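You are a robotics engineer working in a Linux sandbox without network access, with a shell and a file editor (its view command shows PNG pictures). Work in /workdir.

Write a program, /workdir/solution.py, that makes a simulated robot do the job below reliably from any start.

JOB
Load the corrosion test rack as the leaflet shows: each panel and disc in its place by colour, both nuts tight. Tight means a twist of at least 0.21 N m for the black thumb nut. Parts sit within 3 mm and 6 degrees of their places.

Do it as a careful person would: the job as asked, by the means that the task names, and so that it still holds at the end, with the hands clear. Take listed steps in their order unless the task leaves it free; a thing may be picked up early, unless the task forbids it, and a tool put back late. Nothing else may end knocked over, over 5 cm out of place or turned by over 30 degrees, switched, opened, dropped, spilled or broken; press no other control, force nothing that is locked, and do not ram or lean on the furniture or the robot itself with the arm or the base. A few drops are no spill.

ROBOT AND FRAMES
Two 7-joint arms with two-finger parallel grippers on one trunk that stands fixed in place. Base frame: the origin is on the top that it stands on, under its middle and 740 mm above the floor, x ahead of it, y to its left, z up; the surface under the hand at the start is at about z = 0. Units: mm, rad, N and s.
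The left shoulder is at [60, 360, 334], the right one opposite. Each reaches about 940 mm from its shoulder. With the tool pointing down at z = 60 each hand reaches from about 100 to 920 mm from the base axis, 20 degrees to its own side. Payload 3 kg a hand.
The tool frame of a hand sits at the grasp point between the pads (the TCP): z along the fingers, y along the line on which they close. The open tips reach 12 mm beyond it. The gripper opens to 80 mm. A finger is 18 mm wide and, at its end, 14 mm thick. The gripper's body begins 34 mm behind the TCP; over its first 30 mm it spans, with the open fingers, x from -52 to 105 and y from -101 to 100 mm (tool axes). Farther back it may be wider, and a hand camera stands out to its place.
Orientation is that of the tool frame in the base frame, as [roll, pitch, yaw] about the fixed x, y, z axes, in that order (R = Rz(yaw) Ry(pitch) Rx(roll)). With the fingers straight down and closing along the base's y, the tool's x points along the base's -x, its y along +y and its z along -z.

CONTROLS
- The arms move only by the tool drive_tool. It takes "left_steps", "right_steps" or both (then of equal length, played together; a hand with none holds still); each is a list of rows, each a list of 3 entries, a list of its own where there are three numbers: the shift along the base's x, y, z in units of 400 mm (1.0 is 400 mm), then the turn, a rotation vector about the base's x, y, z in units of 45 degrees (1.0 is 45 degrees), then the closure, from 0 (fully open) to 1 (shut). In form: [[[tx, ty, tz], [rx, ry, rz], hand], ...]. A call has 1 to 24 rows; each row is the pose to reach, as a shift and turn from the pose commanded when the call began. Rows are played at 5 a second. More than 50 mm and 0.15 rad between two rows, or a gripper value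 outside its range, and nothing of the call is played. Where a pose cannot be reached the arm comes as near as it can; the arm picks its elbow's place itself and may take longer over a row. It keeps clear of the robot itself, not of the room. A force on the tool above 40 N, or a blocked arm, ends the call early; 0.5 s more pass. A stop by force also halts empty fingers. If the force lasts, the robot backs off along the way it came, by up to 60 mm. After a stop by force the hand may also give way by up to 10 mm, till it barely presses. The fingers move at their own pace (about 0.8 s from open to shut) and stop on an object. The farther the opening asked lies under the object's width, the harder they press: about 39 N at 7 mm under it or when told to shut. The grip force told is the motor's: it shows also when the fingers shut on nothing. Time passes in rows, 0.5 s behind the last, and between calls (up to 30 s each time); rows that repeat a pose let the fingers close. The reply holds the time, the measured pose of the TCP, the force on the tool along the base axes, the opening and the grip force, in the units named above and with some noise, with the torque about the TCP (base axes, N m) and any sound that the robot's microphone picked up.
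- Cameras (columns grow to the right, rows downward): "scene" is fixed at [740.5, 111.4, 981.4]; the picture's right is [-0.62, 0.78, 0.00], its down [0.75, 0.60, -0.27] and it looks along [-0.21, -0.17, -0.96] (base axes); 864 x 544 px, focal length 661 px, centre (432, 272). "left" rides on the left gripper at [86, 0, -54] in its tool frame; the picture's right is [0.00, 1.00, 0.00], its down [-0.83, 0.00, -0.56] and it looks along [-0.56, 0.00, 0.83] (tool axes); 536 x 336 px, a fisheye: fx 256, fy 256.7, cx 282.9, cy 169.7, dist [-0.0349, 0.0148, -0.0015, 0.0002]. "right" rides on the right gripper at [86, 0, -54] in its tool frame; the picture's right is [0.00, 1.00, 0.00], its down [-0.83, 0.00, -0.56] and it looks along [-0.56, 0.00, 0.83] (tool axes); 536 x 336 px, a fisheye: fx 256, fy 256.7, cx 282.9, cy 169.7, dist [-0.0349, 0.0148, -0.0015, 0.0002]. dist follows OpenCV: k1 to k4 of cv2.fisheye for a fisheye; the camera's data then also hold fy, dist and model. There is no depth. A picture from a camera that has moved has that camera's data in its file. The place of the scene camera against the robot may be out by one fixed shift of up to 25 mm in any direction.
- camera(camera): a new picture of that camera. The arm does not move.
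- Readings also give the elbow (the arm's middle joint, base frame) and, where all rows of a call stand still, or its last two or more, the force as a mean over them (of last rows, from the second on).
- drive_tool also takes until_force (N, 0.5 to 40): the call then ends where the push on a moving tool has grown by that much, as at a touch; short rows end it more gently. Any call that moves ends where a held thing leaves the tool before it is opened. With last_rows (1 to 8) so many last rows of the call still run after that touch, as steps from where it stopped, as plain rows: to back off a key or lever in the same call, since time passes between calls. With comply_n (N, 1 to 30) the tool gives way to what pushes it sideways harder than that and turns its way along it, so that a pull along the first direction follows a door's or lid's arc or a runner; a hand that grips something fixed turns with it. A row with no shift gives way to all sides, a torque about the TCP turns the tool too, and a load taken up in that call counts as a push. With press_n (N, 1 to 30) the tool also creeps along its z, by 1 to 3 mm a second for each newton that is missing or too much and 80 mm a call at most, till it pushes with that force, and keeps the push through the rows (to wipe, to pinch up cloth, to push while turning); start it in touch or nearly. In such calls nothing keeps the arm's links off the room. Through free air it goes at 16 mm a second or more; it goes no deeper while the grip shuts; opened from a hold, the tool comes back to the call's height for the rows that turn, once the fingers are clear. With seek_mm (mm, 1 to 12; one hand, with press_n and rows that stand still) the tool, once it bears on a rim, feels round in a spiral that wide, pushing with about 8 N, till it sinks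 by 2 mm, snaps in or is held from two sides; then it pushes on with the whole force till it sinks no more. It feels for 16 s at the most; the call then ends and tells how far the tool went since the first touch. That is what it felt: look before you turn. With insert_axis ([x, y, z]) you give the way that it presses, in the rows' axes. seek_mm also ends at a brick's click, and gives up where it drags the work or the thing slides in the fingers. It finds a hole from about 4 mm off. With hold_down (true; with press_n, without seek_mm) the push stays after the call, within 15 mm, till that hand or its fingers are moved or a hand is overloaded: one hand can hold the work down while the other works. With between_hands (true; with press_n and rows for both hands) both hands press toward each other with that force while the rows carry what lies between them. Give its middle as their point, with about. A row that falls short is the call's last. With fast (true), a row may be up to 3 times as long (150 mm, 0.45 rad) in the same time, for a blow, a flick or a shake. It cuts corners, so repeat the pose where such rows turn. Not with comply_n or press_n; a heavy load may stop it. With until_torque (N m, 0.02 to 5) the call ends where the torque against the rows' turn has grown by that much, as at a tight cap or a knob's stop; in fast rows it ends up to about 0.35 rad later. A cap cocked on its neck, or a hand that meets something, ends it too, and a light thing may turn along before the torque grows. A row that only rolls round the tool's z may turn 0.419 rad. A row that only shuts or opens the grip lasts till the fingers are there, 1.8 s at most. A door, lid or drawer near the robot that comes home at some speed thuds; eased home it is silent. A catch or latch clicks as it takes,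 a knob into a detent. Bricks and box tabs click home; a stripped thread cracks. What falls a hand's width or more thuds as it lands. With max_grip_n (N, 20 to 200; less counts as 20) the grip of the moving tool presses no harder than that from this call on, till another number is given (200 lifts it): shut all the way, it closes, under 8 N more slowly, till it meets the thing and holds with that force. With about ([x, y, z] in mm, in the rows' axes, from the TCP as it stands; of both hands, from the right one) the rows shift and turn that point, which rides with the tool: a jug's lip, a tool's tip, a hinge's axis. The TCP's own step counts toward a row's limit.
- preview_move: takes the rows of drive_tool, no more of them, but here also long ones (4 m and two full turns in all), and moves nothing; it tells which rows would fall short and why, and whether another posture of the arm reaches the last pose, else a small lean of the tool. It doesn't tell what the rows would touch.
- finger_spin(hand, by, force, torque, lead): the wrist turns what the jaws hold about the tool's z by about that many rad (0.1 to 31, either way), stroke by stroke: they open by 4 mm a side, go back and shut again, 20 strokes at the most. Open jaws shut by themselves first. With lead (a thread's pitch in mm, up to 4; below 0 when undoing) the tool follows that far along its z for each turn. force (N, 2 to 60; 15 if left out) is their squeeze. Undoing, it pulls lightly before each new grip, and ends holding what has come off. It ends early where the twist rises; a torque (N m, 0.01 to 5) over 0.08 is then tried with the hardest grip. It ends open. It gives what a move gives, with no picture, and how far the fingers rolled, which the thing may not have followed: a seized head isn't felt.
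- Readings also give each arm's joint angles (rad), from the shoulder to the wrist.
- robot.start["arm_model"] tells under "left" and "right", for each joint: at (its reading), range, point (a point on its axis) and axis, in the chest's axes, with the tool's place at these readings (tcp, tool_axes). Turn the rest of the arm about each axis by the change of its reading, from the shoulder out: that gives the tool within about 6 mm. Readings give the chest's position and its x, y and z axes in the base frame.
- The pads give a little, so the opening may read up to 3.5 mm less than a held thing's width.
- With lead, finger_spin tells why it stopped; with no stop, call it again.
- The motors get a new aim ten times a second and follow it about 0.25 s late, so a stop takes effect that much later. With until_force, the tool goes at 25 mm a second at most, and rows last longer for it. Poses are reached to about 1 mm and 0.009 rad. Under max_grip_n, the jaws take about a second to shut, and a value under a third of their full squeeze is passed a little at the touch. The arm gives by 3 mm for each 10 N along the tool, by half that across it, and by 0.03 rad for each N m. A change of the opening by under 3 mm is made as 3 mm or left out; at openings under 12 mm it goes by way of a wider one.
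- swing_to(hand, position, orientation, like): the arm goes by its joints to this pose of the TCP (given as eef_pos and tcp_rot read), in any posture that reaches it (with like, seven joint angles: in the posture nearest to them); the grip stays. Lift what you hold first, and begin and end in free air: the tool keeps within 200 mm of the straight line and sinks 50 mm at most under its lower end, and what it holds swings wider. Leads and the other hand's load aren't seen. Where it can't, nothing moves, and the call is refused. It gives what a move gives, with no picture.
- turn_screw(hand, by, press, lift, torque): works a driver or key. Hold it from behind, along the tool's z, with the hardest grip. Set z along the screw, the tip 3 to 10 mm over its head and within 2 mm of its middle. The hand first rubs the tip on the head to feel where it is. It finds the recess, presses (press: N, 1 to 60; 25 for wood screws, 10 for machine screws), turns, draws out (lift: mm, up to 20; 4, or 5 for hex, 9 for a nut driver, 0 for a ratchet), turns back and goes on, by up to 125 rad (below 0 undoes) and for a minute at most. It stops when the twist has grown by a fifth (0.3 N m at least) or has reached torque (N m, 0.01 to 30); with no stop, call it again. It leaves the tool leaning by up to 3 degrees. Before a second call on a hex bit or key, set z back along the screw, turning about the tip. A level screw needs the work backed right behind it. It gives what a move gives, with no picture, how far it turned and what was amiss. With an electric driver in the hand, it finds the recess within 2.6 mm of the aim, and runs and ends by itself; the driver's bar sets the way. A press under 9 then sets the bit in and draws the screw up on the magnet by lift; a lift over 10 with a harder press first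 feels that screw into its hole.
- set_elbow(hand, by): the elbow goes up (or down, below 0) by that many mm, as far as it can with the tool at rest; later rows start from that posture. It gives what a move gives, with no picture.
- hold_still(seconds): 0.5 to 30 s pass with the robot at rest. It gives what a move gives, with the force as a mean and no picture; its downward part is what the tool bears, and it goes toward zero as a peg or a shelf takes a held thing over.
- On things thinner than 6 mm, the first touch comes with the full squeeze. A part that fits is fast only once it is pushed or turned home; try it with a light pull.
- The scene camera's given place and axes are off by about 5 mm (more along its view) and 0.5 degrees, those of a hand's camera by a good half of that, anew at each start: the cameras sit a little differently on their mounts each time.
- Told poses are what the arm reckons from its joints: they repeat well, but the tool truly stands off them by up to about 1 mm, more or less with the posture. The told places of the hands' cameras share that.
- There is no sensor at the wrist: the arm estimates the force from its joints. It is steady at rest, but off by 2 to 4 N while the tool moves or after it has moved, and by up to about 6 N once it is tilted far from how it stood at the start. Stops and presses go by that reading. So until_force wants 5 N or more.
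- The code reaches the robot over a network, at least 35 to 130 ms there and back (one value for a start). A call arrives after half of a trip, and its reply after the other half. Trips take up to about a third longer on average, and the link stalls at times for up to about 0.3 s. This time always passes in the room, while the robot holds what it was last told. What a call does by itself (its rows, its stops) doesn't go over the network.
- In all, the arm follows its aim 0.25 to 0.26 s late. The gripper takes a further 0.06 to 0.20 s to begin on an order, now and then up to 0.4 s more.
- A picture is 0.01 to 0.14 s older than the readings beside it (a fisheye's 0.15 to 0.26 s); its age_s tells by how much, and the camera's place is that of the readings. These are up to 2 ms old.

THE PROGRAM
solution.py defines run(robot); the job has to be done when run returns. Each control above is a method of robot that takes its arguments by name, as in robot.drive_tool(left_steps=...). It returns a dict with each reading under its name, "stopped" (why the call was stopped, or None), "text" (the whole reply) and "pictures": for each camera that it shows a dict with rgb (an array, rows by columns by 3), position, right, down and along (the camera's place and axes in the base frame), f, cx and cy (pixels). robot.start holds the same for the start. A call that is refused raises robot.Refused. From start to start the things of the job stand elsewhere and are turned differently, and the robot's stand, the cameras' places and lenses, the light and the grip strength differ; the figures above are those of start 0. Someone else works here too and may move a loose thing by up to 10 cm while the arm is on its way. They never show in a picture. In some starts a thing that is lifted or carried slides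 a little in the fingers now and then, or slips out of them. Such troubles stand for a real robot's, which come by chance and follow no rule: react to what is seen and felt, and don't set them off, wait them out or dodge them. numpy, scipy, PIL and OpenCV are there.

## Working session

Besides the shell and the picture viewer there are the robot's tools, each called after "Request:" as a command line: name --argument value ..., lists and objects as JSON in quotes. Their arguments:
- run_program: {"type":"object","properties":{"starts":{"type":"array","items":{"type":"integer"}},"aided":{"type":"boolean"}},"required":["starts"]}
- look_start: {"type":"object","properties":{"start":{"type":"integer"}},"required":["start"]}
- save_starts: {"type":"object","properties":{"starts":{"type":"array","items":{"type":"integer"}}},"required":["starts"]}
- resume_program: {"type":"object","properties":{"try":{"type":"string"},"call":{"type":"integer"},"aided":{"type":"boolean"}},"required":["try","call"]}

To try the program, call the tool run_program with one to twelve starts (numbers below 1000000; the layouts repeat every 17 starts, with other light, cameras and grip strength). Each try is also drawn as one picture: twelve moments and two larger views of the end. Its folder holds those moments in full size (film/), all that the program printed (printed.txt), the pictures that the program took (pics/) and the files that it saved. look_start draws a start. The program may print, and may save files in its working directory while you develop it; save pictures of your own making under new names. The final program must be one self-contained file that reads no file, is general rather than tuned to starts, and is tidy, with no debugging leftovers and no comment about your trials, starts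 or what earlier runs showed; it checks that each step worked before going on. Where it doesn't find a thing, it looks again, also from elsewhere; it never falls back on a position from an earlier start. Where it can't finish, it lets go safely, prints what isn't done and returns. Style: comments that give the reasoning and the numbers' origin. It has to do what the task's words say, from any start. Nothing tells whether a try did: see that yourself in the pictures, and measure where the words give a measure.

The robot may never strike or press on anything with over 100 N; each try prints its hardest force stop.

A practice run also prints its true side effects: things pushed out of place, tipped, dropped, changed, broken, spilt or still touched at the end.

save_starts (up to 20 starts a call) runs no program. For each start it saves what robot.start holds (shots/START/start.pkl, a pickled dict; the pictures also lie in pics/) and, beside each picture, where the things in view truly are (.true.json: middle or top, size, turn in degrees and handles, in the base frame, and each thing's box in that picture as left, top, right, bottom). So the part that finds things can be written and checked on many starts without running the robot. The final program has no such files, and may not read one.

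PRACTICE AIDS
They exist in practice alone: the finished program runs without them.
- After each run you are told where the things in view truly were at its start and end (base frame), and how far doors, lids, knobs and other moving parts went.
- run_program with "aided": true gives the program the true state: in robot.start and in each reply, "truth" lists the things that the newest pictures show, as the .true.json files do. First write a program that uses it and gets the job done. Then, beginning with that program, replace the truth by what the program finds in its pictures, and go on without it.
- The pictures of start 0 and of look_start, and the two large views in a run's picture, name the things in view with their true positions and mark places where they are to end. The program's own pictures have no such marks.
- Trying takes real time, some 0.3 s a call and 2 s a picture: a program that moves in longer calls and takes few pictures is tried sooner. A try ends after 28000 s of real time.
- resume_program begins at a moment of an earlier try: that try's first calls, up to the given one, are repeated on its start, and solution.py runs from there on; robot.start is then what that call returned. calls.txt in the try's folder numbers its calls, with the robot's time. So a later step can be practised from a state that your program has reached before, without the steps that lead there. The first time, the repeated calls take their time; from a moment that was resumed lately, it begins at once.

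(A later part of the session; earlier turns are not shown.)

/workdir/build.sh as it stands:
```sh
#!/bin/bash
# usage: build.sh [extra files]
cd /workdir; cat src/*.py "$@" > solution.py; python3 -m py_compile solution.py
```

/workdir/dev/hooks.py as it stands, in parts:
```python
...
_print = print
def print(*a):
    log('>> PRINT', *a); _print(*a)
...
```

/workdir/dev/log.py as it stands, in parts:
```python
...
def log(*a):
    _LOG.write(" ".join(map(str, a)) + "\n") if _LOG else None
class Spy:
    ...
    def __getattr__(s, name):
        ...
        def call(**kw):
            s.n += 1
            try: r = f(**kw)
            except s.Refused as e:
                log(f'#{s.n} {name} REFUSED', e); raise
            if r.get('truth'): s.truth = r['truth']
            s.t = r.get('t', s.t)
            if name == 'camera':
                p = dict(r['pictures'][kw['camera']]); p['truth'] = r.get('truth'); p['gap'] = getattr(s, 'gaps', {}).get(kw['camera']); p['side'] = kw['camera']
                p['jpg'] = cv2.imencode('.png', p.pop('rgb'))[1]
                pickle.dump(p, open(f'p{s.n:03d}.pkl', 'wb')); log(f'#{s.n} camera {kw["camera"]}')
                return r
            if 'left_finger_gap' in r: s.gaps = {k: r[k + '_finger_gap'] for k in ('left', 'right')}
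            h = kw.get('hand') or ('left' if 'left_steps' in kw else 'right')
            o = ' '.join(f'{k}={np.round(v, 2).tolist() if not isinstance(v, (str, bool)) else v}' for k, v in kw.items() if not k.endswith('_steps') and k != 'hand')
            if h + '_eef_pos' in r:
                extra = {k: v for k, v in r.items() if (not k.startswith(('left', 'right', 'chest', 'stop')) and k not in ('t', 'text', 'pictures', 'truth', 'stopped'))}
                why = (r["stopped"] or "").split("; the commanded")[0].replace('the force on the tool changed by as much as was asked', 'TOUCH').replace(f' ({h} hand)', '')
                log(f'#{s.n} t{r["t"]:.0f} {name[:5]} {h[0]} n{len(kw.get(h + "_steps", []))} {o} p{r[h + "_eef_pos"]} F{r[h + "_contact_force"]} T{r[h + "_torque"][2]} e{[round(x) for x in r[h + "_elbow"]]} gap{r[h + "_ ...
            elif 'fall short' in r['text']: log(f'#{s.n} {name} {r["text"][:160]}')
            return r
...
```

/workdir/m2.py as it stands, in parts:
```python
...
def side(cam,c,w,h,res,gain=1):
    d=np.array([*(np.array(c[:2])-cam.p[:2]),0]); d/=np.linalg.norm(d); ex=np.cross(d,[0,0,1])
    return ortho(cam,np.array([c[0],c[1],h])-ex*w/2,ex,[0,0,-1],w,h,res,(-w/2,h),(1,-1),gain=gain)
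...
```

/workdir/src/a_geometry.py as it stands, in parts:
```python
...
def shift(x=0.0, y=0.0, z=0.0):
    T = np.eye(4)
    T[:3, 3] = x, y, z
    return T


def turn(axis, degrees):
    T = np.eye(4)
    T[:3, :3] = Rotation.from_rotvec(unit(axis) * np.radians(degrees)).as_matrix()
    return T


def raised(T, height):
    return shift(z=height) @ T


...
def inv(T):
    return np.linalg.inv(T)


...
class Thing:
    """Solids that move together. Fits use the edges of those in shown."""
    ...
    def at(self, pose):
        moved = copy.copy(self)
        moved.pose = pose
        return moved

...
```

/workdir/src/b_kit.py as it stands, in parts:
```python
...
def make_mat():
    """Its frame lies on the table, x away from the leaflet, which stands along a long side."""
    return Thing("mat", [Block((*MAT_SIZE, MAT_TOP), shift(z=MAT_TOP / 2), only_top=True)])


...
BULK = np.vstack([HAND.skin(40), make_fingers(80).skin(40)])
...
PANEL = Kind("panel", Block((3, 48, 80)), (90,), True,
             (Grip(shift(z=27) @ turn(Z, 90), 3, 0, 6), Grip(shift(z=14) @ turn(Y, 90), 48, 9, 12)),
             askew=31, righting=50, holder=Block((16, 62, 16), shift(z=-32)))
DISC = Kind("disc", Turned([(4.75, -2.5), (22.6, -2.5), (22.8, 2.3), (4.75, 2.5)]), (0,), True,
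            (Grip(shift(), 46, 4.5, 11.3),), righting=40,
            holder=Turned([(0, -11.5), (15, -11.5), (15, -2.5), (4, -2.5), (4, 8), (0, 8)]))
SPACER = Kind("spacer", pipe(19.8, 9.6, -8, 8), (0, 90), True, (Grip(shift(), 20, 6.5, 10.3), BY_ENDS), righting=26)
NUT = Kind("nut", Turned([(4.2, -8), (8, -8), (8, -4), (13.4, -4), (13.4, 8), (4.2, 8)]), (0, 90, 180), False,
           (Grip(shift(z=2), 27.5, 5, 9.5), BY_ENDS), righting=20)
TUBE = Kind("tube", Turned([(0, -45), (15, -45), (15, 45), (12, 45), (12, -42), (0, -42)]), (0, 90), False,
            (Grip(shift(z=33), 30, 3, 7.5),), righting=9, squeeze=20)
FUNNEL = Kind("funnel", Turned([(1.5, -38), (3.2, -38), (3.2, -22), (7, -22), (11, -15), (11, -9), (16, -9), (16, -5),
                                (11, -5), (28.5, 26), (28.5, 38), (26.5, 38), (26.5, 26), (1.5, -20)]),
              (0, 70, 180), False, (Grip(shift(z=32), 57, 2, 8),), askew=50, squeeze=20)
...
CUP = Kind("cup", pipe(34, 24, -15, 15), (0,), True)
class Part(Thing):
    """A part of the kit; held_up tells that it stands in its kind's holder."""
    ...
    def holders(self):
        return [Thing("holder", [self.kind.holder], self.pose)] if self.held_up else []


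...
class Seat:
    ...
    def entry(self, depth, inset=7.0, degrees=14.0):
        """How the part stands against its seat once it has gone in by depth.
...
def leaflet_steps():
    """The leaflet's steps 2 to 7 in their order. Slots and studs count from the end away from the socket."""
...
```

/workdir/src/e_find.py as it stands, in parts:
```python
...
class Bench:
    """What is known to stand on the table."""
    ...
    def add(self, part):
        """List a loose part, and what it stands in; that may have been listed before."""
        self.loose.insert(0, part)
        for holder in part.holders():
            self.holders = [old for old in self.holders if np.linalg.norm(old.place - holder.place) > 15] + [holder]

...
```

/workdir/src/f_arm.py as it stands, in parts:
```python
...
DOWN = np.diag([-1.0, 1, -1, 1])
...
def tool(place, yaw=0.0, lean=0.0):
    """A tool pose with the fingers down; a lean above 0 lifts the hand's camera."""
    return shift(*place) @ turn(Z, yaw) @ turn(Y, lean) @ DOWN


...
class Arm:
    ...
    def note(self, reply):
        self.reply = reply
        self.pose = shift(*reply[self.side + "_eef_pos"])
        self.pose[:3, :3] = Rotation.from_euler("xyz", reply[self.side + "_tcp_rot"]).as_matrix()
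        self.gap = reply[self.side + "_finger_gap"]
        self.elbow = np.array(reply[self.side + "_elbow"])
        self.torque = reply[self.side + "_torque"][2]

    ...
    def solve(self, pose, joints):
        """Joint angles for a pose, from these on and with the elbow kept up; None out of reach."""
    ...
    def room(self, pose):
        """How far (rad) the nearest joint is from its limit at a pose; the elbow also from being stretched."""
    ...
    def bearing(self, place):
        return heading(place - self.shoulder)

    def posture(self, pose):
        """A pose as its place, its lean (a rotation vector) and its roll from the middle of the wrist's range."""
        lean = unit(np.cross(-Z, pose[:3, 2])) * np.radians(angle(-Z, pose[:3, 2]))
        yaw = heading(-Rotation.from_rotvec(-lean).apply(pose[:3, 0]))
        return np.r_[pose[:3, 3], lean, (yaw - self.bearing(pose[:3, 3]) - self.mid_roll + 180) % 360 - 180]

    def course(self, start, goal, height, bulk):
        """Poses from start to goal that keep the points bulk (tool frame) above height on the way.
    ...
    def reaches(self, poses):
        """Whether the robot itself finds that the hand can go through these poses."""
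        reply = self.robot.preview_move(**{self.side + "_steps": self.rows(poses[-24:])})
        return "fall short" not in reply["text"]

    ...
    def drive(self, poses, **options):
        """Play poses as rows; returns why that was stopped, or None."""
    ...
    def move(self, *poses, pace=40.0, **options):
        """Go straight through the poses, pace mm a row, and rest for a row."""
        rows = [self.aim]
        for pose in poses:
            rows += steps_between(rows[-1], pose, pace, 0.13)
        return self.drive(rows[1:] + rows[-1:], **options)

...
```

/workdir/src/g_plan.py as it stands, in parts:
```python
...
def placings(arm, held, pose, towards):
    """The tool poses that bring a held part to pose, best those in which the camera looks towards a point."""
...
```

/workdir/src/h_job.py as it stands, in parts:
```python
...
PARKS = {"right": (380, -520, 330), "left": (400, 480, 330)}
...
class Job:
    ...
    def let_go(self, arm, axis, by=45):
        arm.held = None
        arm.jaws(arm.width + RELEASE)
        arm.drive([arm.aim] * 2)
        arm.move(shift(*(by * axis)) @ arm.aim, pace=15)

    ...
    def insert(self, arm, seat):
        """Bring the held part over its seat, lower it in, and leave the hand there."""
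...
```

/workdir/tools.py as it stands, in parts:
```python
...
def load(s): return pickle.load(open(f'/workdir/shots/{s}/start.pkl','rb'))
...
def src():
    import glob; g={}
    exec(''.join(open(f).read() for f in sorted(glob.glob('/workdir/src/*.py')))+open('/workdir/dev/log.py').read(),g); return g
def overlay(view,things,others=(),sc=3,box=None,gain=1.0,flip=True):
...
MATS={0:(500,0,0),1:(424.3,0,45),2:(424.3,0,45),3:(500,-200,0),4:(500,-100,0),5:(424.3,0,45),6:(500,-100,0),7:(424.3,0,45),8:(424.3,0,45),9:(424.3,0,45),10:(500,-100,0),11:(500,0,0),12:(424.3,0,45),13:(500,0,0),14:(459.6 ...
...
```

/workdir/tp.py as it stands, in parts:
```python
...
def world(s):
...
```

```bash
cd /workdir; L=runs/020_start0/log.txt; grep -B1 "seek_mm" $L | grep -v '^--' | sed 's/e\[[-0-9, ]*\]//; s/insert_axis=[^]]*\]//; s/the right tool went since the first touch//' | cut -c1-330; grep -A7 ">> sight.*tilt 24" $L | grep -v '^>>' | cut -c1-140 | head -32
```

```text
#285 t548 drive r n10 until_force=9 p[500.6, -3.2, 127.8] F[-1.8, 0.6, -2.3] T-0.02  gap44.4/39 stopped in row 3: TOUCH 
#286 t554 drive r n3 press_n=8 seek_mm=4  p[498.9, -1.6, 87.0] F[1.0, 1.0, -3.5] T-0.11  gap44.1/38 stopped in row 3: it sank and bears again, or is held from two sides {'': [-1.9, 1.0, -41.0]}
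#302 t574 drive r n12 until_force=9 p[500.7, -86.8, 135.2] F[-0.6, 0.5, -3.1] T0.02  gap18.0/39 stopped in row 3: TOUCH 
#303 t581 drive r n3 press_n=8 seek_mm=4  p[498.8, -84.5, 86.7] F[-0.8, 0.3, -1.9] T-0.08  gap18.0/39 stopped in row 3: it sank and bears again, or is held from two sides {'': [-2.1, 2.0, -48.4]}
#319 t602 drive r n12 until_force=9 p[501.3, -2.6, 135.1] F[-0.8, 0.3, -0.7] T-0.11  gap19.1/40 stopped in row 3: TOUCH 
#320 t609 drive r n3 press_n=8 seek_mm=4  p[499.2, -1.7, 86.9] F[-1.2, 1.6, -2.7] T0.09  gap19.1/39 stopped in row 3: it sank and bears again, or is held from two sides {'': [-2.0, 0.6, -48.1]}
#353 t650 drive r n10 until_force=9 p[500.0, -1.6, 127.2] F[-0.9, -0.6, -3.9] T-0.14  gap44.4/38 stopped in row 3: TOUCH 
#354 t671 drive r n3 press_n=8 seek_mm=4  p[495.0, -6.5, 86.9] F[-6.4, -1.0, 8.0] T-0.04  gap43.8/36  {'': [-4.8, -4.4, 0.0]}
#376 t703 drive r n11 until_force=9 p[495.1, -89.2, 135.1] F[-0.6, 2.3, -3.2] T0.04  gap19.1/39 stopped in row 3: TOUCH 
#377 t711 drive r n3 press_n=8 seek_mm=4  p[492.8, -88.4, 86.7] F[-0.7, 2.5, -3.1] T-0.13  gap19.1/39 stopped in row 3: it sank and bears again, or is held from two sides {'': [-2.2, 1.0, -48.2]}
#393 t730 drive r n12 until_force=9 p[498.0, -6.5, 135.3] F[-1.1, 1.0, -3.5] T-0.04  gap18.0/39 stopped in row 3: TOUCH 
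#394 t737 drive r n3 press_n=8 seek_mm=4  p[495.3, -5.8, 86.8] F[-1.4, 2.4, -3.1] T0.0  gap18.0/39 stopped in row 3: it sank and bears again, or is held from two sides {'': [-2.5, 1.3, -48.6]}
#426 t776 drive r n10 until_force=9 p[497.7, -7.0, 128.5] F[-0.4, 2.2, -2.1] T0.0  gap44.1/38 stopped in row 3: TOUCH 
#427 t782 drive r n3 press_n=8 seek_mm=4  p[495.5, -6.0, 87.3] F[-0.5, 0.4, -1.8] T-0.04  gap44.1/39 stopped in row 3: it sank and bears again, or is held from two sides {'': [-2.7, 0.9, -41.0]}
#443 t802 drive r n10 until_force=9 p[494.2, -90.3, 135.2] F[-0.2, -0.4, -3.4] T-0.07  gap19.1/39 stopped in row 3: TOUCH 
#444 t808 drive r n3 press_n=8 seek_mm=4  p[493.3, -88.6, 99.4] F[0.2, 0.7, -1.1] T-0.04  gap19.1/39 stopped in row 3: it sank and bears again, or is held from two sides {'': [-1.2, 1.5, -35.8]}
#479 t860 drive r n10 until_force=9 p[496.4, -6.3, 134.6] F[-0.4, 1.9, -2.3] T-0.03  gap19.1/39 stopped in row 3: TOUCH 
#480 t866 drive r n3 press_n=8 seek_mm=4  p[494.7, -5.3, 99.0] F[-2.0, 0.2, -2.5] T-0.05  gap19.1/39 stopped in row 3: it sank and bears again, or is held from two sides {'': [-1.8, 1.3, -35.7]}
#505 t898 drive l n7 until_force=9 p[490.2, -90.2, 136.8] F[0.5, 0.2, 2.2] T-0.07  gap26.7/39 stopped in row 3: TOUCH 
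#506 t902 drive l n3 press_n=8 seek_mm=4  p[491.2, -89.4, 123.8] F[0.8, 0.2, 1.3] T0.13  gap26.7/39 stopped in row 3: it sank and bears again, or is held from two sides {'the left tool went since the first touch': [1.0, 0.8, -12.7]}
#546 t1127 drive r n7 until_force=9 p[495.1, -4.7, 136.0] F[-0.6, 2.2, -3.2] T-0.01  gap27.0/39 stopped in row 3: TOUCH 
#547 t1130 drive r n3 press_n=8 seek_mm=4  p[494.3, -5.4, 124.0] F[-1.7, 1.9, -3.3] T0.08  gap27.0/39 stopped in row 3: it sank and bears again, or is held from two sides {'': [-0.7, -0.8, -12.1]}
#95 t250 drive l n2  p[393.1, -75.9, 119.9] F[0.0, 1.4, -2.9] T-0.09 e[178, 225, 607] gap2.9/39  
#96 t251 drive l n6 until_force=9 p[397.2, -75.9, 108.6] F[0.6, 0.7, -2.4] T-0.01 e[183, 216, 600] gap2.9/39  
#97 t253 drive l n4 until_force=18 p[397.7, -68.8, 109.3] F[-0.7, -3.0, -3.9] T-0.27 e[182, 218, 601] gap2.9/39  
#98 t255 drive l n7 until_force=18 p[399.1, -84.0, 104.9] F[0.1, -0.9, -0.7] T0.05 e[180, 210, 598] gap2.9/39  
#99 t256 drive l n2 until_force=18 p[398.8, -85.4, 105.0] F[0.2, 1.3, -1.0] T0.1 e[180, 209, 598] gap2.9/39  
#100 t257 drive l n5 until_force=9 p[402.8, -85.5, 94.9] F[-0.9, -0.7, 1.5] T0.18 e[185, 204, 592] gap2.9/39 stopped in row 5: TOUCH 
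--
#128 t305 drive l n2  p[393.9, -12.5, 120.5] F[0.5, 2.0, -1.2] T-0.03 e[168, 243, 619] gap2.9/39  
#129 t307 drive l n6 until_force=9 p[397.7, -11.8, 108.7] F[-0.7, 1.7, -0.7] T0.06 e[173, 229, 611] gap2.9/39  
#130 t308 drive l n4 until_force=18 p[397.8, -4.7, 110.4] F[-0.6, -4.0, -1.2] T-0.04 e[172, 229, 612] gap2.9/39  
#131 t310 drive l n7 until_force=18 p[399.6, -20.7, 105.2] F[-0.8, -1.1, -0.6] T-0.15 e[167, 234, 616] gap2.9/38  
#132 t311 drive l n2 until_force=18 p[399.3, -22.1, 105.0] F[-0.2, 1.9, -0.2] T-0.09 e[167, 233, 615] gap2.9/39  
#133 t313 drive l n5 until_force=9 p[402.9, -21.5, 95.2] F[-0.9, 2.3, 1.4] T0.05 e[173, 227, 610] gap2.9/39 stopped in row 5: TOUCH 
--
#164 t365 drive l n2  p[393.3, 52.1, 120.4] F[0.7, 0.9, -0.3] T-0.02 e[180, 284, 628] gap2.9/39  
#165 t367 drive l n6 until_force=9 p[397.5, 51.8, 109.5] F[1.2, 0.5, -1.6] T-0.05 e[193, 279, 621] gap2.9/39  
#166 t368 drive l n5 until_force=18 p[397.3, 59.4, 110.3] F[0.2, -3.6, -2.0] T-0.19 e[194, 284, 622] gap2.9/39  
#167 t370 drive l n7 until_force=18 p[398.7, 43.7, 105.4] F[-0.2, -1.8, 1.0] T-0.13 e[167, 269, 629] gap2.9/39  
#168 t371 drive l n2 until_force=18 p[398.5, 42.2, 105.2] F[0.5, 1.8, 0.6] T-0.08 e[167, 268, 628] gap2.9/39  
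#169 t373 drive l n5 until_force=9 p[402.3, 42.0, 95.2] F[0.2, 1.6, 0.7] T-0.04 e[176, 261, 623] gap2.9/39 stopped in row 5: TOUCH 
--
#219 t452 drive l n2  p[392.8, 116.5, 120.5] F[2.0, 0.1, -0.7] T-0.08 e[150, 295, 641] gap2.9/39  
#220 t453 drive l n6 until_force=9 p[397.3, 115.9, 108.9] F[0.8, 1.0, -0.2] T-0.09 e[163, 286, 635] gap2.9/39  
#221 t455 drive l n5 until_force=18 p[397.1, 123.8, 109.4] F[0.4, -3.5, -1.9] T-0.07 e[165, 292, 636] gap2.9/39  
#222 t457 drive l n7 until_force=18 p[399.0, 110.3, 104.2] F[-0.8, 4.6, -0.9] T-0.04 e[69, 191, 613] gap2.9/39  
#223 t458 drive l n2 until_force=18 p[398.9, 109.6, 104.5] F[-1.1, 7.9, 0.1] T0.12 e[64, 187, 611] gap2.9/39  
#224 t460 drive l n5 until_force=9 p[401.9, 108.0, 95.2] F[-1.2, 2.5, -0.8] T-0.13 e[77, 182, 607] gap2.9/40 stopped in row 5: TOUCH 
```

```bash
cd /workdir; python3 - <<'EOF'
from tools import *
st=load(0)
for s in ('left','right'):
    m=st['arm_model'][s]
    print(s,np.round(m['range'],2).tolist()); print(np.round(m['point']).tolist()); print(np.round(m['axis'],2).tolist())
EOF
python3 - <<'EOF'
import re
s=open('/workdir/dev/log.py').read()
s=s.replace("""e{[round(x) for x in r[h + "_elbow"]]}""","""q{[round(x, 1) for x in r[h + "_joint angles"]]}""").replace("log(f'#{s.n} t{r[\"t\"]:.0f}","log(f'#{s.n} t{r[\"t\"]:.0f}")
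open('/workdir/dev/log.py','w').write(s)
EOF
grep -n "q{" dev/log.py | cut -c1-80; ls exp; cat exp/e14.py 2>/dev/null | head -30
```

```text
left [[-2.86, 2.86], [-1.73, 1.73], [-2.86, 2.86], [0.1, 3.04], [-2.86, 2.86], [-0.58, 3.12], [-3.65, 2.08]]
[[60.0, 360.0, 0.0], [60.0, 360.0, 0.0], [14.0, 370.0, 312.0], [92.0, 346.0, 325.0], [431.0, 245.0, 155.0], [431.0, 245.0, 155.0], [515.0, 220.0, 48.0]]
[[0.0, 0.0, -1.0], [0.22, 0.98, 0.0], [0.15, -0.03, -0.99], [0.29, 0.96, 0.01], [-0.76, 0.22, 0.61], [0.28, 0.96, 0.0], [-0.0, -0.0, 1.0]]
right [[-2.86, 2.86], [-1.73, 1.73], [-2.86, 2.86], [0.1, 3.04], [-2.86, 2.86], [-0.58, 3.12], [-3.65, 2.08]]
[[60.0, -360.0, 0.0], [60.0, -360.0, 0.0], [45.0, -363.0, 316.0], [124.0, -340.0, 320.0], [482.0, -236.0, 193.0], [482.0, -236.0, 193.0], [566.0, -212.0, 86.0]]
[[0.0, 0.0, 1.0], [-0.2, 0.98, 0.0], [-0.05, -0.01, 1.0], [-0.28, 0.96, -0.0], [0.82, 0.24, -0.51], [-0.28, 0.96, 0.0], [0.0, 0.0, -1.0]]
30:                log(f'#{s.n} t{r["t"]:.0f} {name[:5]} {h[0]} n{len(kw.get(h +
base.py
e1.py
e2.py
e20.py
e21.py
e3.py
e4.py
e5.py
e6.py
e7.py
e8.py
```

```bash
cd /workdir; cat > t10.py <<'EOF'
from tp import *
def joints(self,pose):
    j = self.zero.copy()
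    here, there = self.posture(self.tool_at_zero), self.posture(pose)
    j[6] += np.radians(there[6] - here[6]) * self.axes[6, 2]
    j[0] += np.radians(self.bearing(there[:3]) - self.bearing(here[:3])) * self.axes[0, 2]
    return self.solve(pose, j)
print({s:MATS[s] for s in range(17)})
for s in (0,1,14):
    job=world(s); b=job.bench
    for seat in job.todo[:4]:
        goal=b.rack.pose@seat.part.pose
        for arm in job.arms:
            held=Part(PANEL,'red',inv(PANEL.grips[0].frame@DOWN))
            out=[]
            for pose in placings(arm,held,goal,b.rack.place)[:2]:
                for p in (pose, goal@seat.entry(7)@inv(goal)@pose, goal@seat.entry(-10)@inv(goal)@pose):
                    j=joints(arm,p); out.append('-' if j is None else str(j[4:].round(1)))
                out.append('|')
            print(s,seat.name[:3],arm.side[0],*out)
EOF
python3 t10.py
```

```text
{0: (500, 0, 0), 1: (424.3, 0, 45), 2: (424.3, 0, 45), 3: (500, -200, 0), 4: (500, -100, 0), 5: (424.3, 0, 45), 6: (500, -100, 0), 7: (424.3, 0, 45), 8: (424.3, 0, 45), 9: (424.3, 0, 45), 10: (500, -100, 0), 11: (500, 0, 0), 12: (424.3, 0, 45), 13: (500, 0, 0), 14: (459.6, -35.4, 45), 15: (500, -200, 0), 16: (459.6, -35.4, 45)}
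0 red r [-1.3  0.2  0.2] [-0.9  0.5  0.1] [-0.9  0.6  0. ] | [-1.3  0.2  3.4] [-0.9  0.5  3.2] [-0.9  0.6  3.2] |
0 red l [-0.8  0.4  0.1] [-0.4 -0.1 -0.2] [-0.5 -0.  -0.2] | [-0.8  0.4 -3.1] [-0.4 -0.1 -3.4] [-0.5 -0.  -3.3] |
0 whi r [-1.   0.2  0.1] [-0.8  0.6  0. ] [-0.8  0.6  0. ] | [-1.   0.2  3.3] [-0.8  0.6 -3.1] [-0.8  0.6 -3.1] |
0 whi l [-0.9  0.3  0.1] [-0.2 -0.2 -0.5] [-0.3 -0.1 -0.4] | [-0.9  0.3 -3. ] [-0.2 -0.2  2.6] [-0.3 -0.1 -3.6] |
0 blu r [-0.9  0.3  0.1] [-0.7  0.7  0. ] [-0.7  0.7  0. ] | [-0.9  0.3 -3.1] [-0.7  0.7 -3.1] [-0.7  0.7 -3.1] |
0 blu l [-1.1  0.2  0.2] [-0.1 -0.2 -0.8] [ 0.2 -0.2 -1. ] | [-1.1  0.2  3.3] [-0.1 -0.2  2.4] [ 0.1 -0.2  2.2] |
0 gre r [-0.7  0.4  0. ] [-0.6  0.8 -0. ] [-0.6  0.8 -0. ] | [-0.7  0.4 -3.1] [-0.6  0.8 -3.1] [-0.6  0.8 -3.2] |
0 gre l [-1.3  0.1  0.3] [ 0.  -0.3 -1. ] [ 0.  -0.3 -1. ] | [-1.3  0.1  3.4] [ 0.  -0.3  2.1] [ 0.  -0.3  2.1] |
1 red r [-0.2 -0.2 -1.7] [ 1.3 -0.3 -2.7] [-0.3 -0.2 -1.3] | [-0.2 -0.2  1.5] [ 1.3 -0.3  0.5] [-0.4 -0.2  1.9] |
1 red l [-0.5  0.8  0.6] [-0.8  0.6  0.9] [-0.8  0.6  0.8] | [-0.5  0.8 -2.5] [-0.8  0.6 -2.3] [-0.8  0.6 -2.3] |
1 whi r [-0.1 -0.2 -1.6] [-1.6  0.2 -0.1] [-1.5  0.2 -0.2] | [-0.1 -0.2  1.6] [-1.6  0.2  3. ] [-1.5  0.2  2.9] |
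1 whi l [-0.6  0.7  0.7] [-0.9  0.5  1. ] [-0.9  0.5  1. ] | [-0.6  0.7 -2.4] [-0.9  0.5 -2.1] [-0.9  0.5 -2.2] |
1 blu r [ 0.3 -0.2 -1.7] [-1.5  0.3 -0.1] [-1.3  0.3 -0.2] | [ 0.3 -0.2  1.5] [-1.5  0.3  3.1] [-1.3  0.3  2.9] |
1 blu l [-0.6  0.7  0.8] [-1.   0.5  1.1] [-1.   0.5  1.1] | [-0.6  0.7 -2.4] [-1.   0.5 -2. ] [-1.   0.5 -2.1] |
1 gre r [ 0.3 -0.2 -1.5] [-1.3  0.4 -0.1] [-1.2  0.4 -0.2] | [ 0.3 -0.2  1.6] [-1.3  0.4  3.1] [-1.2  0.4  3. ] |
1 gre l [-0.7  0.6  0.9] [-1.1  0.5  1.2] [-1.   0.5  1.2] | [-0.7  0.6 -2.3] [-1.1  0.5 -1.9] [-1.   0.5 -2. ] |
14 red r [ 0.2 -0.2 -2.2] [ 1.1 -0.3 -2.7] [-0.6 -0.2 -1.3] | [ 0.2 -0.2  1. ] [ 1.1 -0.3  0.5] [-0.6 -0.2  1.9] |
14 red l [-0.5  0.9  0.5] [-0.7  0.6  0.7] [-0.6  0.6  0.7] | [-0.5  0.9 -2.6] [-0.7  0.6 -2.4] [-0.6  0.6 -2.4] |
14 whi r [-0.  -0.2 -1.8] [-0.5 -0.2 -1.1] [-0.4 -0.2 -1.2] | [-0.  -0.2  1.3] [-0.5 -0.2  2. ] [-0.4 -0.2  1.9] |
14 whi l [-0.5  0.8  0.6] [-0.8  0.5  0.9] [-0.8  0.6  0.8] | [-0.5  0.8 -2.5] [-0.8  0.5 -2.3] [-0.8  0.5 -2.3] |
14 blu r [ 0.  -0.2 -1.6] [-1.6  0.3 -0.1] [-1.5  0.2 -0.2] | [ 0.  -0.2  1.5] [-1.6  0.3  3. ] [-1.5  0.2  2.9] |
14 blu l [-0.5  0.7  0.7] [-0.9  0.5  1. ] [-0.9  0.5  1. ] | [-0.5  0.7 -2.5] [-0.9  0.5 -2.1] [-0.9  0.5 -2.2] |
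14 gre r [ 0.3 -0.2 -1.7] [-1.4  0.3 -0.1] [-1.3  0.3 -0.2] | [ 0.3 -0.2  1.5] [-1.4  0.3  3.1] [-1.3  0.3  3. ] |
14 gre l [-0.6  0.6  0.8] [-1.   0.5  1.1] [-1.   0.5  1.1] | [-0.6  0.6 -2.4] [-1.   0.5 -2. ] [-1.   0.5 -2.1] |
```

```bash
cd /workdir; python3 - <<'EOF'
import cv2,numpy as np,glob
ims=[]
for s in (1,2,5,7,8,9,12,14,16):
    f=glob.glob(f'shots/{s}/pics/*scene.png')[0]; im=cv2.imread(f); im=cv2.resize(im,(518,326),interpolation=cv2.INTER_AREA); cv2.putText(im,str(s),(5,20),0,0.7,(0,255,255),2); ims.append(im)
cv2.imwrite('v/m.png',np.vstack([np.hstack(ims[i:i+3]) for i in (0,3,6)]))
EOF
```

```text
(no output)
```

View /workdir/v/m.png

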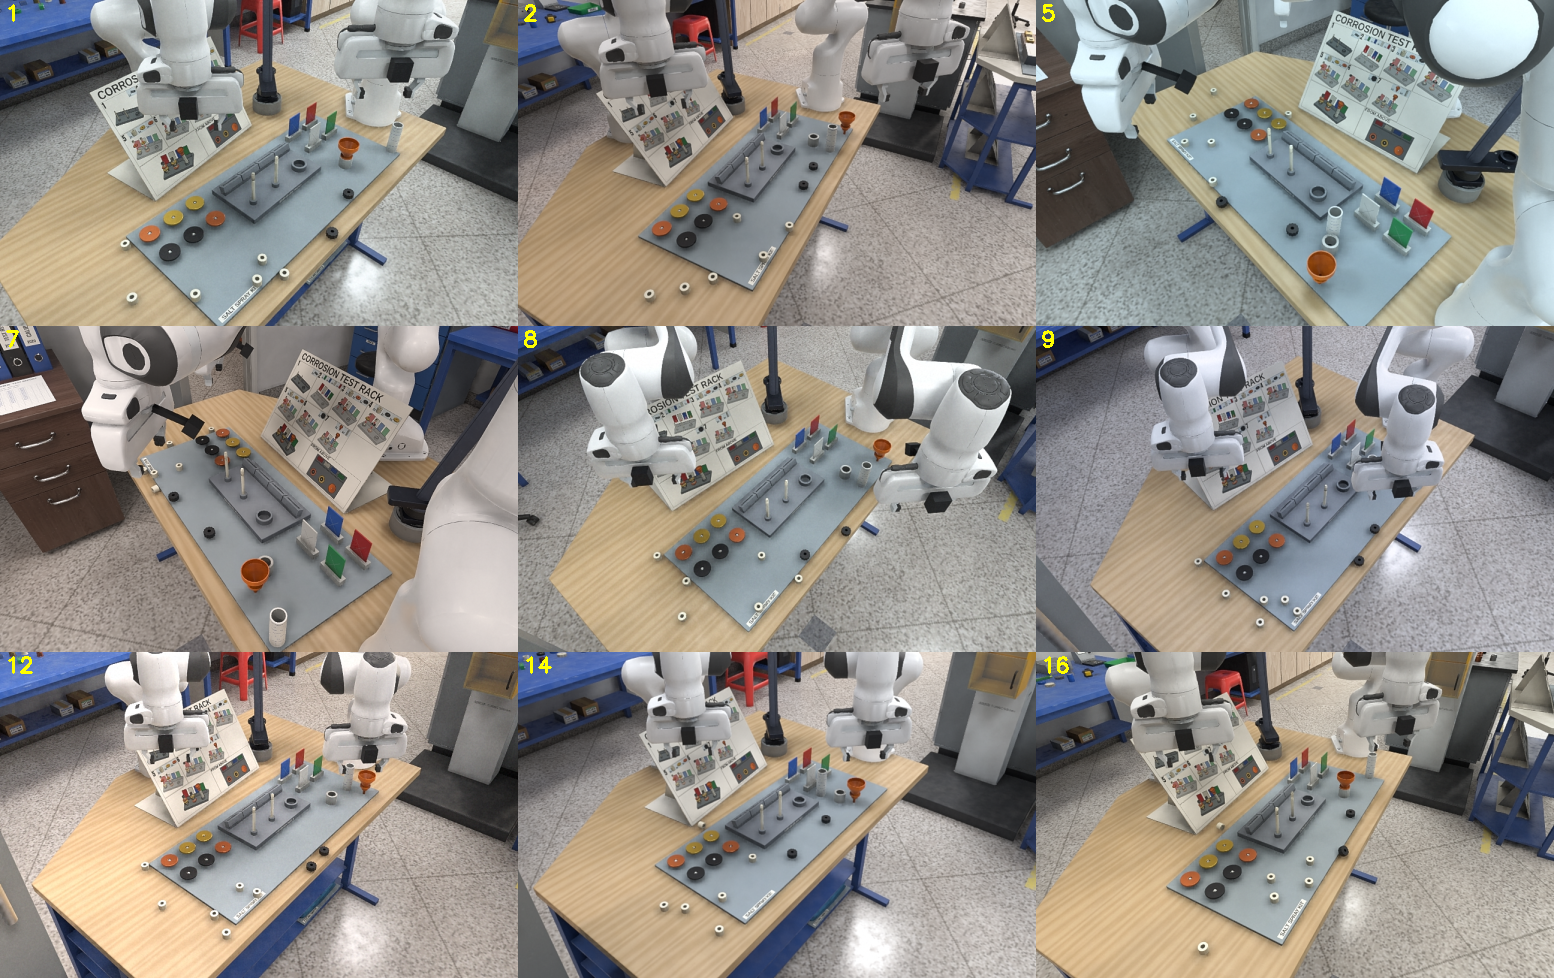

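```bash
cd /workdir; cat > dev/resume.py <<'EOF'


def restore(robot, run_name, n, hold=True):
    """a Job in the state that the picture call n (or the last before it) of an earlier run had"""
    import glob
    d = f'/workdir/runs/{run_name}'
    N = sorted(int(f.split('/s')[-1][:-4]) for f in glob.glob(d + '/s*.pkl'))
    KINDS = {k.name: k for k in (PANEL, DISC, SPACER, NUT, TUBE, FUNNEL, CUP)}
    job = Job.__new__(Job); job.robot = robot
    pics = robot.start.get('pictures') or {}
    for side in PARKS:
        if side not in pics: pics[side] = robot.camera(camera=side)['pictures'][side]
    robot.start['pictures'] = pics
    job.arms = [Arm(robot, side) for side in PARKS]
    import os
    for k in N:
        if k > n: break
        s = pickle.load(open(f'{d}/s{k:03d}.pkl', 'rb')); side = pickle.load(open(f'{d}/p{k:03d}.pkl', 'rb'))['side']
        arm = job.arms[side == 'left']; arm.mount, arm.cast = s['mount'], s['cast']
    b = job.bench = Bench(make_mat().at(s['mat']), [a.shoulder for a in job.arms]); b.rack = b.rack.at(s['rack'])
    b.loose = [Part(KINDS[k], c, T, h) for k, c, T, h in s['loose']]
    for name, T in s['holders']:
        if name == 'holder': b.holders.append(Thing('holder', [(PANEL if T[2, 3] > 30 else DISC).holder], T))
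        else: b.holders.append(Part(CUP, 'white', T))
    job.todo = list(leaflet_steps()); k = len(s['fitted']); job.done, job.todo = job.todo[:k], job.todo[k:]; b.fitted = [x.part for x in job.done]
    job.parked, job.shunned = set(), []
    if s['held'] and hold:
        arm.held = Part(KINDS[s['held'][0]], s['held'][1], s['held'][2]); arm.width = arm.gap; arm.opening = 0.0
    return job
def advance(job):
    job.done.append(job.todo.pop(0)); job.bench.fitted.append(job.done[-1].part)
def run(robot):
    try: experiment(Spy(robot))
    except Exception:
        log(traceback.format_exc()); _print(traceback.format_exc()[-700:])
EOF
cat > exp/e30.py <<'EOF'
def experiment(robot):
    job = restore(robot, '020_start52', 348)
    R, L = job.arms
    log('start', R.reply['right_joint angles'], R.zero)
    job.parked.add(L)
    seat = job.todo[0]
    job.insert(R, seat)
    job.let_go(R, (job.bench.rack.pose @ seat.part.pose)[:3, 2])
    R.move(raised(R.aim, 200)); log(R.reply['text'])
    r = robot.swing_to(hand='right', position=R.pose[:3,3].tolist(), orientation=[np.pi, 0, np.pi], like=[0.5,0,0,2.3,0,0.8,0.3]); R.note(r); R.aim = R.pose; log(r['text'])
    r = robot.swing_to(hand='left', position=[450,560,330], orientation=[np.pi, 0, np.pi], like=[0,0,0,2.3,0,0.8,0.3]); L.note(r); L.aim = L.pose
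    R.move(tool((400, 0, 250), 0))
    for place in ((264, 357, 86), (240, 380, 86), (210,350,86)):
      for yaw in range(0, 360, 45):
        goal = tool(place, yaw); path = R.course(R.aim, raised(goal, 45), 160, BULK)
        log('R', place, yaw, round(R.room(goal), 2), R.reaches(path + [goal]))
    R.move(tool((400, -300, 330), 0))
    L.move(tool((420, 357, 200), 0))
    for lean in (0, 15, 30):
      for yaw in range(0, 360, 45):
        goal = shift(264, 357, 86) @ turn(Y, lean) @ turn(Z, yaw) @ DOWN; path = L.course(L.aim, raised(goal, 45), 160, BULK)
        log('L', lean, yaw, round(L.room(goal), 2), L.reaches(path + [goal]))
    # what a fall short does to the commanded pose
    R.move(tool((700, -360, 330), 0)); R.move(tool((950, -360, 330), 0)); log(R.reply['text']); R.drive([R.aim]*3); log(R.reply['text']); R.move(shift(-100)@R.aim)
EOF
./build.sh dev/log.py dev/hooks.py dev/resume.py exp/e30.py
```

```text
(no output)
```

Request:
resume_program --try "020_start52" --call 348

```text
start 52: the program ran to its end; ended at 464 s after 70 calls; force stops 0; side effects: none; picture: runs/021_start52/film.png
truly, at the start (base frame, mm): steel disc middle [573.0, -199.0, 20.0], turned 135.0 degrees; nylon spacer middle [590.0, -350.0, 8.0], turned -154.0 degrees; copper disc middle [567.0, -298.0, 20.0], turned 135.0 degrees; nylon spacer middle [645.0, -47.0, 16.0], turned 153.0 degrees; brass disc middle [474.0, -205.0, 20.0], turned 135.0 degrees; nylon spacer middle [722.0, -305.0, 8.0], turned 141.0 degrees; steel disc middle [620.0, -245.0, 20.0], turned 135.0 degrees; nylon spacer middle [678.0, -2.0, 8.0], turned 56.0 degrees; copper disc middle [527.0, -152.0, 20.0], turned 135.0 degrees; nylon spacer middle [696.0, -59.0, 16.0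], turned 111.0 degrees; brass disc middle [520.0, -252.0, 20.0], turned 135.0 degrees; nylon spacer middle [724.0, -181.0, 16.0], turned 132.0 degrees; red scribed panel middle [131.0, 131.0, 48.0], turned 135.0 degrees; white scribed panel middle [244.0, 124.0, 48.0], turned 135.0 degrees; blue scribed panel middle [191.0, 71.0, 48.0], turned 135.0 degrees; green scribed panel middle [184.0, 184.0, 48.0], turned 135.0 degrees
truly, at the end (base frame, mm): steel disc middle [573.0, -199.0, 20.0], turned 135.0 degrees; nylon spacer middle [590.0, -350.0, 8.0], turned -154.0 degrees; copper disc middle [567.0, -298.0, 20.0], turned 135.0 degrees; nylon spacer middle [645.0, -47.0, 16.0], turned 153.0 degrees; brass disc middle [474.0, -205.0, 20.0], turned 135.0 degrees; nylon spacer middle [722.0, -305.0, 8.0], turned 141.0 degrees; steel disc middle [620.0, -245.0, 20.0], turned 135.0 degrees; nylon spacer middle [678.0, -2.0, 8.0], turned 56.0 degrees; copper disc middle [527.0, -152.0, 20.0], turned 135.0 degrees; nylon spacer middle [696.0, -59.0, 16.0], turned 111.0 degrees; brass disc middle [520.0, -252.0, 20.0], turned 135.0 degrees; nylon spacer middle [724.0, -181.0, 16.0], turned 132.0 degrees; red scribed panel middle [421.0, -125.0, 69.0], turned 135.0 degrees; white scribed panel middle [244.0, 124.0, 48.0], turned 135.0 degrees; blue scribed panel middle [191.0, 71.0, 48.0], turned 135.0 degrees; green scribed panel middle [184.0, 184.0, 48.0], turned 135.0 degrees
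```

```bash
cd /workdir; L=runs/021_start52/log.txt; sed 's/F\[[^]]*\] T[-0-9.]* //; s/hand would fall short: row [0-9, ]*//; s/(1 is at the shoulder)//; s/preview_move //' $L | cut -c1-170 | grep -v '^ *$' | grep -v '^left_\|^chest\|^right_\(tcp\|con\|tor\|fin\|gri\|elb\)' | head -150
```

```text
#1 camera left
start [0.463, 0.049, -0.023, 2.69, -1.635, 0.117, -0.255] [ 0.08866  0.02862  0.09372  2.19877 -0.00349  0.91665  0.18448]
#2 t426 drive r n2  p[400.3, -128.8, 125.4] q[0.5, 0.0, -0.0, 2.7, -1.6, 0.1, -0.3] gap3.0/39  
#3 camera right
>> sight [-0.0 -0.1 27.1] z[-0.00 -0.00 -1.00] h-89.6 agree 0.76 0.75 0.56 True rack [392.4 -18.2 0.0] z[0.00 0.00 1.00] h44.7 
#4 t427 drive r n2  p[402.4, -129.0, 120.8] q[0.5, 0.1, -0.0, 2.7, -1.6, 0.1, -0.3] gap3.0/39  
#5 t429 drive r n6 until_force=9 p[405.3, -126.4, 108.8] q[0.5, 0.1, -0.0, 2.6, -1.7, 0.1, -0.2] gap3.0/39  
#6 t430 drive r n4 until_force=18 p[400.2, -121.7, 109.3] q[0.5, 0.1, -0.0, 2.6, -1.7, 0.1, -0.1] gap3.0/39  
#7 t432 drive r n7 until_force=18 p[412.4, -131.4, 104.8] q[0.4, 0.2, -0.1, 2.5, -1.8, -0.2, -0.2] gap3.0/39  
#8 t433 drive r n2 until_force=18 p[411.9, -132.2, 105.7] q[0.4, 0.2, -0.1, 2.5, -1.8, -0.2, -0.2] gap3.0/40  
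#9 t435 drive r n5 until_force=9 p[415.0, -130.0, 95.2] q[0.1, 0.3, 0.2, 2.5, -1.9, -0.1, -0.2] gap3.0/39 stopped in row 5: TOUCH 
>> LOWER red panel in slot 1 True
#10 t436 drive r n1  p[415.0, -130.0, 95.2] q[0.1, 0.3, 0.2, 2.5, -1.9, -0.1, -0.2] gap11.0/0  
#11 t437 drive r n2  p[415.1, -130.0, 95.2] q[0.1, 0.3, 0.2, 2.5, -1.9, -0.1, -0.2] gap11.0/0  
#12 t439 drive r n4  p[404.5, -141.0, 137.4] q[0.9, 0.2, -0.6, 2.5, -2.2, -0.3, 0.2] gap11.0/0  
#13 t441 drive r n6  p[404.8, -140.3, 251.2] q[2.6, 0.1, -2.1, 2.3, -2.8, -0.6, 1.0] gap11.0/0  
t: 441.2
right_eef_pos: [404.8, -140.3, 251.2]
right_joint angles: [2.555, 0.065, -2.129, 2.3, -2.796, -0.569, 0.951]
right hand out of reach, approached as far as the arm can: row 3 (row 3: joint 6 at its end ; short by 6.0 mm and 0.0 rad)
right joints allow a turn about the tool's z of: [1.047, -4.538]
#14 t446 swing r n0 position=[404.8, -140.3, 251.2] orientation=[3.14, 0.0, 3.14] like=[0.5, 0.0, 0.0, 2.3, 0.0, 0.8, 0.3] p[405.1, -140.3, 251.4] q[0.4, -0.3, 0.1, 2.6, 
t: 445.8
right_eef_pos: [405.1, -140.3, 251.4]
right_joint angles: [0.449, -0.305, 0.12, 2.625, 0.047, 0.822, 0.529]
#15 t448 swing l n0 position=[450, 560, 330] orientation=[3.14, 0.0, 3.14] like=[0.0, 0.0, 0.0, 2.3, 0.0, 0.8, 0.3] p[449.8, 560.4, 330.2] q[0.1, -0.4, -0.6, 2.4, -0.2, 1
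#16 t450 drive r n5  p[399.2, 0.4, 249.4] q[0.5, -0.1, 0.3, 2.4, 0.0, 0.8, 0.8] gap11.0/0  
#17 right (row 7: the arm would meet the robot's body; short by 4.0 mm and 0.0 rad; no clear posture reaches the last pose from here; i
R (264, 357, 86) 0 0.96 False
R (264, 357, 86) 45 -0.69 True
#19 right (row 7: the arm would meet the robot's body; short by 12.0 mm and 0.14 rad; another
R (264, 357, 86) 90 0.86 False
#20 right (row 7: the arm would meet the robot's body; short by 12.0 mm and 0.122 rad; another postur
R (264, 357, 86) 135 -1.0 False
#21 right (row 7: the arm would meet the robot's body; short by 12.0 mm and 0.087 rad; another posture of the
R (264, 357, 86) 180 -1.0 False
#22 right (row 7: the arm would meet the robot's body; short by 12.0 mm and 0.07 rad; another posture of the arm reac
R (264, 357, 86) 225 -1.0 False
#23 right (row 6: the arm would meet the other arm; short by 13.0 mm and 0.052 rad; another posture of the arm reaches the las
R (264, 357, 86) 270 -1.0 False
#24 right (row 5: the arm would meet the other arm; short by 10.0 mm and 0.017 rad; no clear posture reaches the last pose from h
R (264, 357, 86) 315 -1.0 False
#25 right (row 5: the arm would meet the other arm; short by 11.0 mm and 0.0 rad; no clear posture reaches the last pose from here; 
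R (240, 380, 86) 0 1.05 False
#26 right (row 5: the arm would meet the other arm; short by 11.0 mm and 0.017 rad; no clear posture reaches the last pose from here; i
R (240, 380, 86) 45 -0.52 False
#27 right (row 7: the arm would meet the robot's body; short by 16.0 mm and 0.175 rad; no cle
R (240, 380, 86) 90 0.81 False
#28 right (row 7: the arm would meet the robot's body; short by 16.0 mm and 0.157 rad; another postur
R (240, 380, 86) 135 -1.0 False
#29 right (row 7: the arm would meet the robot's body; short by 16.0 mm and 0.122 rad; another posture of the
R (240, 380, 86) 180 -1.0 False
#30 right (row 7: the arm would meet the robot's body; short by 18.0 mm and 0.105 rad; another posture of the arm rea
R (240, 380, 86) 225 -1.0 False
#31 right (row 6: the arm would meet the other arm; short by 39.0 mm and 0.157 rad; no clear posture reaches the last pose fro
R (240, 380, 86) 270 -1.0 False
#32 right (row 5: the arm would meet the other arm; short by 50.0 mm and 0.122 rad; no clear posture reaches the last pose from h
R (240, 380, 86) 315 -1.0 False
#33 right (row 5: the arm would meet the other arm; short by 36.0 mm and 0.017 rad; no clear posture reaches the last pose from h
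R (210, 350, 86) 0 0.97 False
#34 right (row 5: the arm would meet the other arm; short by 25.0 mm and 0.035 rad; no clear posture reaches the last pose from h
R (210, 350, 86) 45 -0.63 False
#35 right (row 7: the arm would meet the robot's body; short by 5.0 mm and 0.052 rad; no 
R (210, 350, 86) 90 0.73 False
#36 right (row 7: the arm would meet the robot's body; short by 17.0 mm and 0.157 rad; no clear postu
R (210, 350, 86) 135 0.44 False
#37 right (row 7: the arm would meet the robot's body; short by 17.0 mm and 0.14 rad; no clear posture reache
R (210, 350, 86) 180 -1.0 False
#38 right (row 7: the arm would meet the robot's body; short by 19.0 mm and 0.105 rad; no clear posture reaches the l
R (210, 350, 86) 225 -1.0 False
#39 right (row 7: the arm would meet the other arm; short by 58.0 mm and 0.244 rad; no clear posture reaches the last pose fr
R (210, 350, 86) 270 -1.0 False
#40 right (row 5: the arm would meet the other arm; short by 65.0 mm and 0.157 rad; no clear posture reaches the last pose from h
R (210, 350, 86) 315 -1.0 False
#41 t454 drive r n9  p[399.3, -300.2, 330.1] q[0.3, -0.6, -0.1, 2.7, -0.1, 1.1, 0.2] gap11.0/0  
#42 t456 drive l n8  p[419.6, 356.6, 200.1] q[0.3, -0.4, -0.3, 2.8, -0.2, 0.7, 0.1] gap80.0/0  
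#43 left (row 3: the arm would meet the robot's body; short by 66.0 mm and 0.0 rad; no clear posture reaches the last pose from h
L 0 0 -1.0 False
#44 left (row 3: the arm would meet the robot's body; short by 13.0 mm and 0.07 rad; another posture of the arm reaches the la
L 0 45 -1.0 False
#45 left (row 4: the arm would meet the robot's body; short by 3.0 mm and 0.035 rad; another posture of the arm reaches the
L 0 90 -1.0 False
#46 left (row 6: joint 4, 7 at its end ; short by 21.0 mm and 0.297 rad; another posture of the arm 
L 0 135 -1.0 False
#47 left (row 7: the arm would meet the robot's body; short by 9.0 mm and 0.175 rad; another posture of the arm reach
L 0 180 -1.0 False
#48 left (row 6: the arm would meet the robot's body; short by 21.0 mm and 0.332 rad; another posture of the arm reaches t
L 0 225 -1.0 False
#49 left (row 4: the arm would meet the robot's body; short by 4.0 mm and 0.035 rad; another posture of the arm reaches the
L 0 270 -1.0 False
#50 left (row 3: the arm would meet the robot's body; short by 14.0 mm and 0.07 rad; another posture of the arm reaches the la
L 0 315 -1.0 False
#51 left (row 4: the arm would meet the robot's body; short by 43.0 mm and 0.0 rad; another posture of the arm reaches the last pose
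L 15 0 1.01 False
#52 left (row 5: the arm would meet the robot's body; short by 43.0 mm and 0.0 rad; another posture of the arm reaches the last pose
L 15 45 0.88 False
#53 left (row 6: joint 4, 7 at its end ; short by 12.0 mm and 0.105 rad; another posture of the arm reaches
L 15 90 0.47 False
#54 left (row 8: the arm would meet the robot's body; short by 5.0 mm and 0.07 rad; another posture of the arm reaches the last 
L 15 135 -0.07 False
#55 left (row 11: the arm would meet the robot's body; short by 43.0 mm and 0.0 rad; another posture of the arm reaches the last p
L 15 180 -1.59 False
#56 left (row 9: the arm would meet the robot's body; short by 43.0 mm and 0.0 rad; another posture of the arm reaches the last pos
L 15 225 -0.24 False
#57 left (row 7: the arm would meet the robot's body; short by 44.0 mm and 0.0 rad; another posture of the arm reaches the last pose
L 15 270 0.36 False
#58 left (row 5: the arm would meet the robot's body; short by 45.0 mm and 0.0 rad; another posture of the arm reaches the last pose
L 15 315 0.8 False
L 30 0 0.78 True
L 30 45 0.92 True
L 30 90 0.59 True
L 30 135 0.01 True
L 30 180 -0.89 True
L 30 225 -0.1 True
L 30 270 0.47 True
L 30 315 0.96 True
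#67 t459 drive r n9  p[700.2, -360.1, 329.4] q[0.2, 0.3, -0.2, 1.7, 0.1, 1.2, -0.0] gap11.0/0  
#68 t461 drive r n8  p[838.4, -359.7, 330.6] q[0.1, 1.0, -0.2, 0.5, 0.2, 1.6, -0.0] gap11.0/0  
t: 461.0
right_eef_pos: [838.4, -359.7, 330.6]
right_joint angles: [0.056, 1.033, -0.199, 0.468, 0.176, 1.646, -0.033]
right hand out of reach, approached as far as the arm can: row 4 (row 4: the arm is stretched; short by 5.0 mm and 0.0 rad)
right joints allow a turn about the tool's z of: [2.094, -3.665]
#69 t462 drive r n3  p[838.2, -359.9, 330.3] q[0.1, 1.0, -0.2, 0.5, 0.2, 1.6, -0.0] gap11.0/0  
t: 462.1
right_eef_pos: [838.2, -359.9, 330.3]
right_mean force: [1.2, 0.58, 0.64]
right_joint angles: [0.056, 1.031, -0.199, 0.471, 0.175, 1.646, -0.033]
right joints allow a turn about the tool's z of: [2.094, -3.665]
#70 t464 drive r n4  p[737.4, -360.0, 329.5] q[0.4, 0.4, -0.5, 1.5, 0.2, 1.2, -0.1] gap11.0/0  
```

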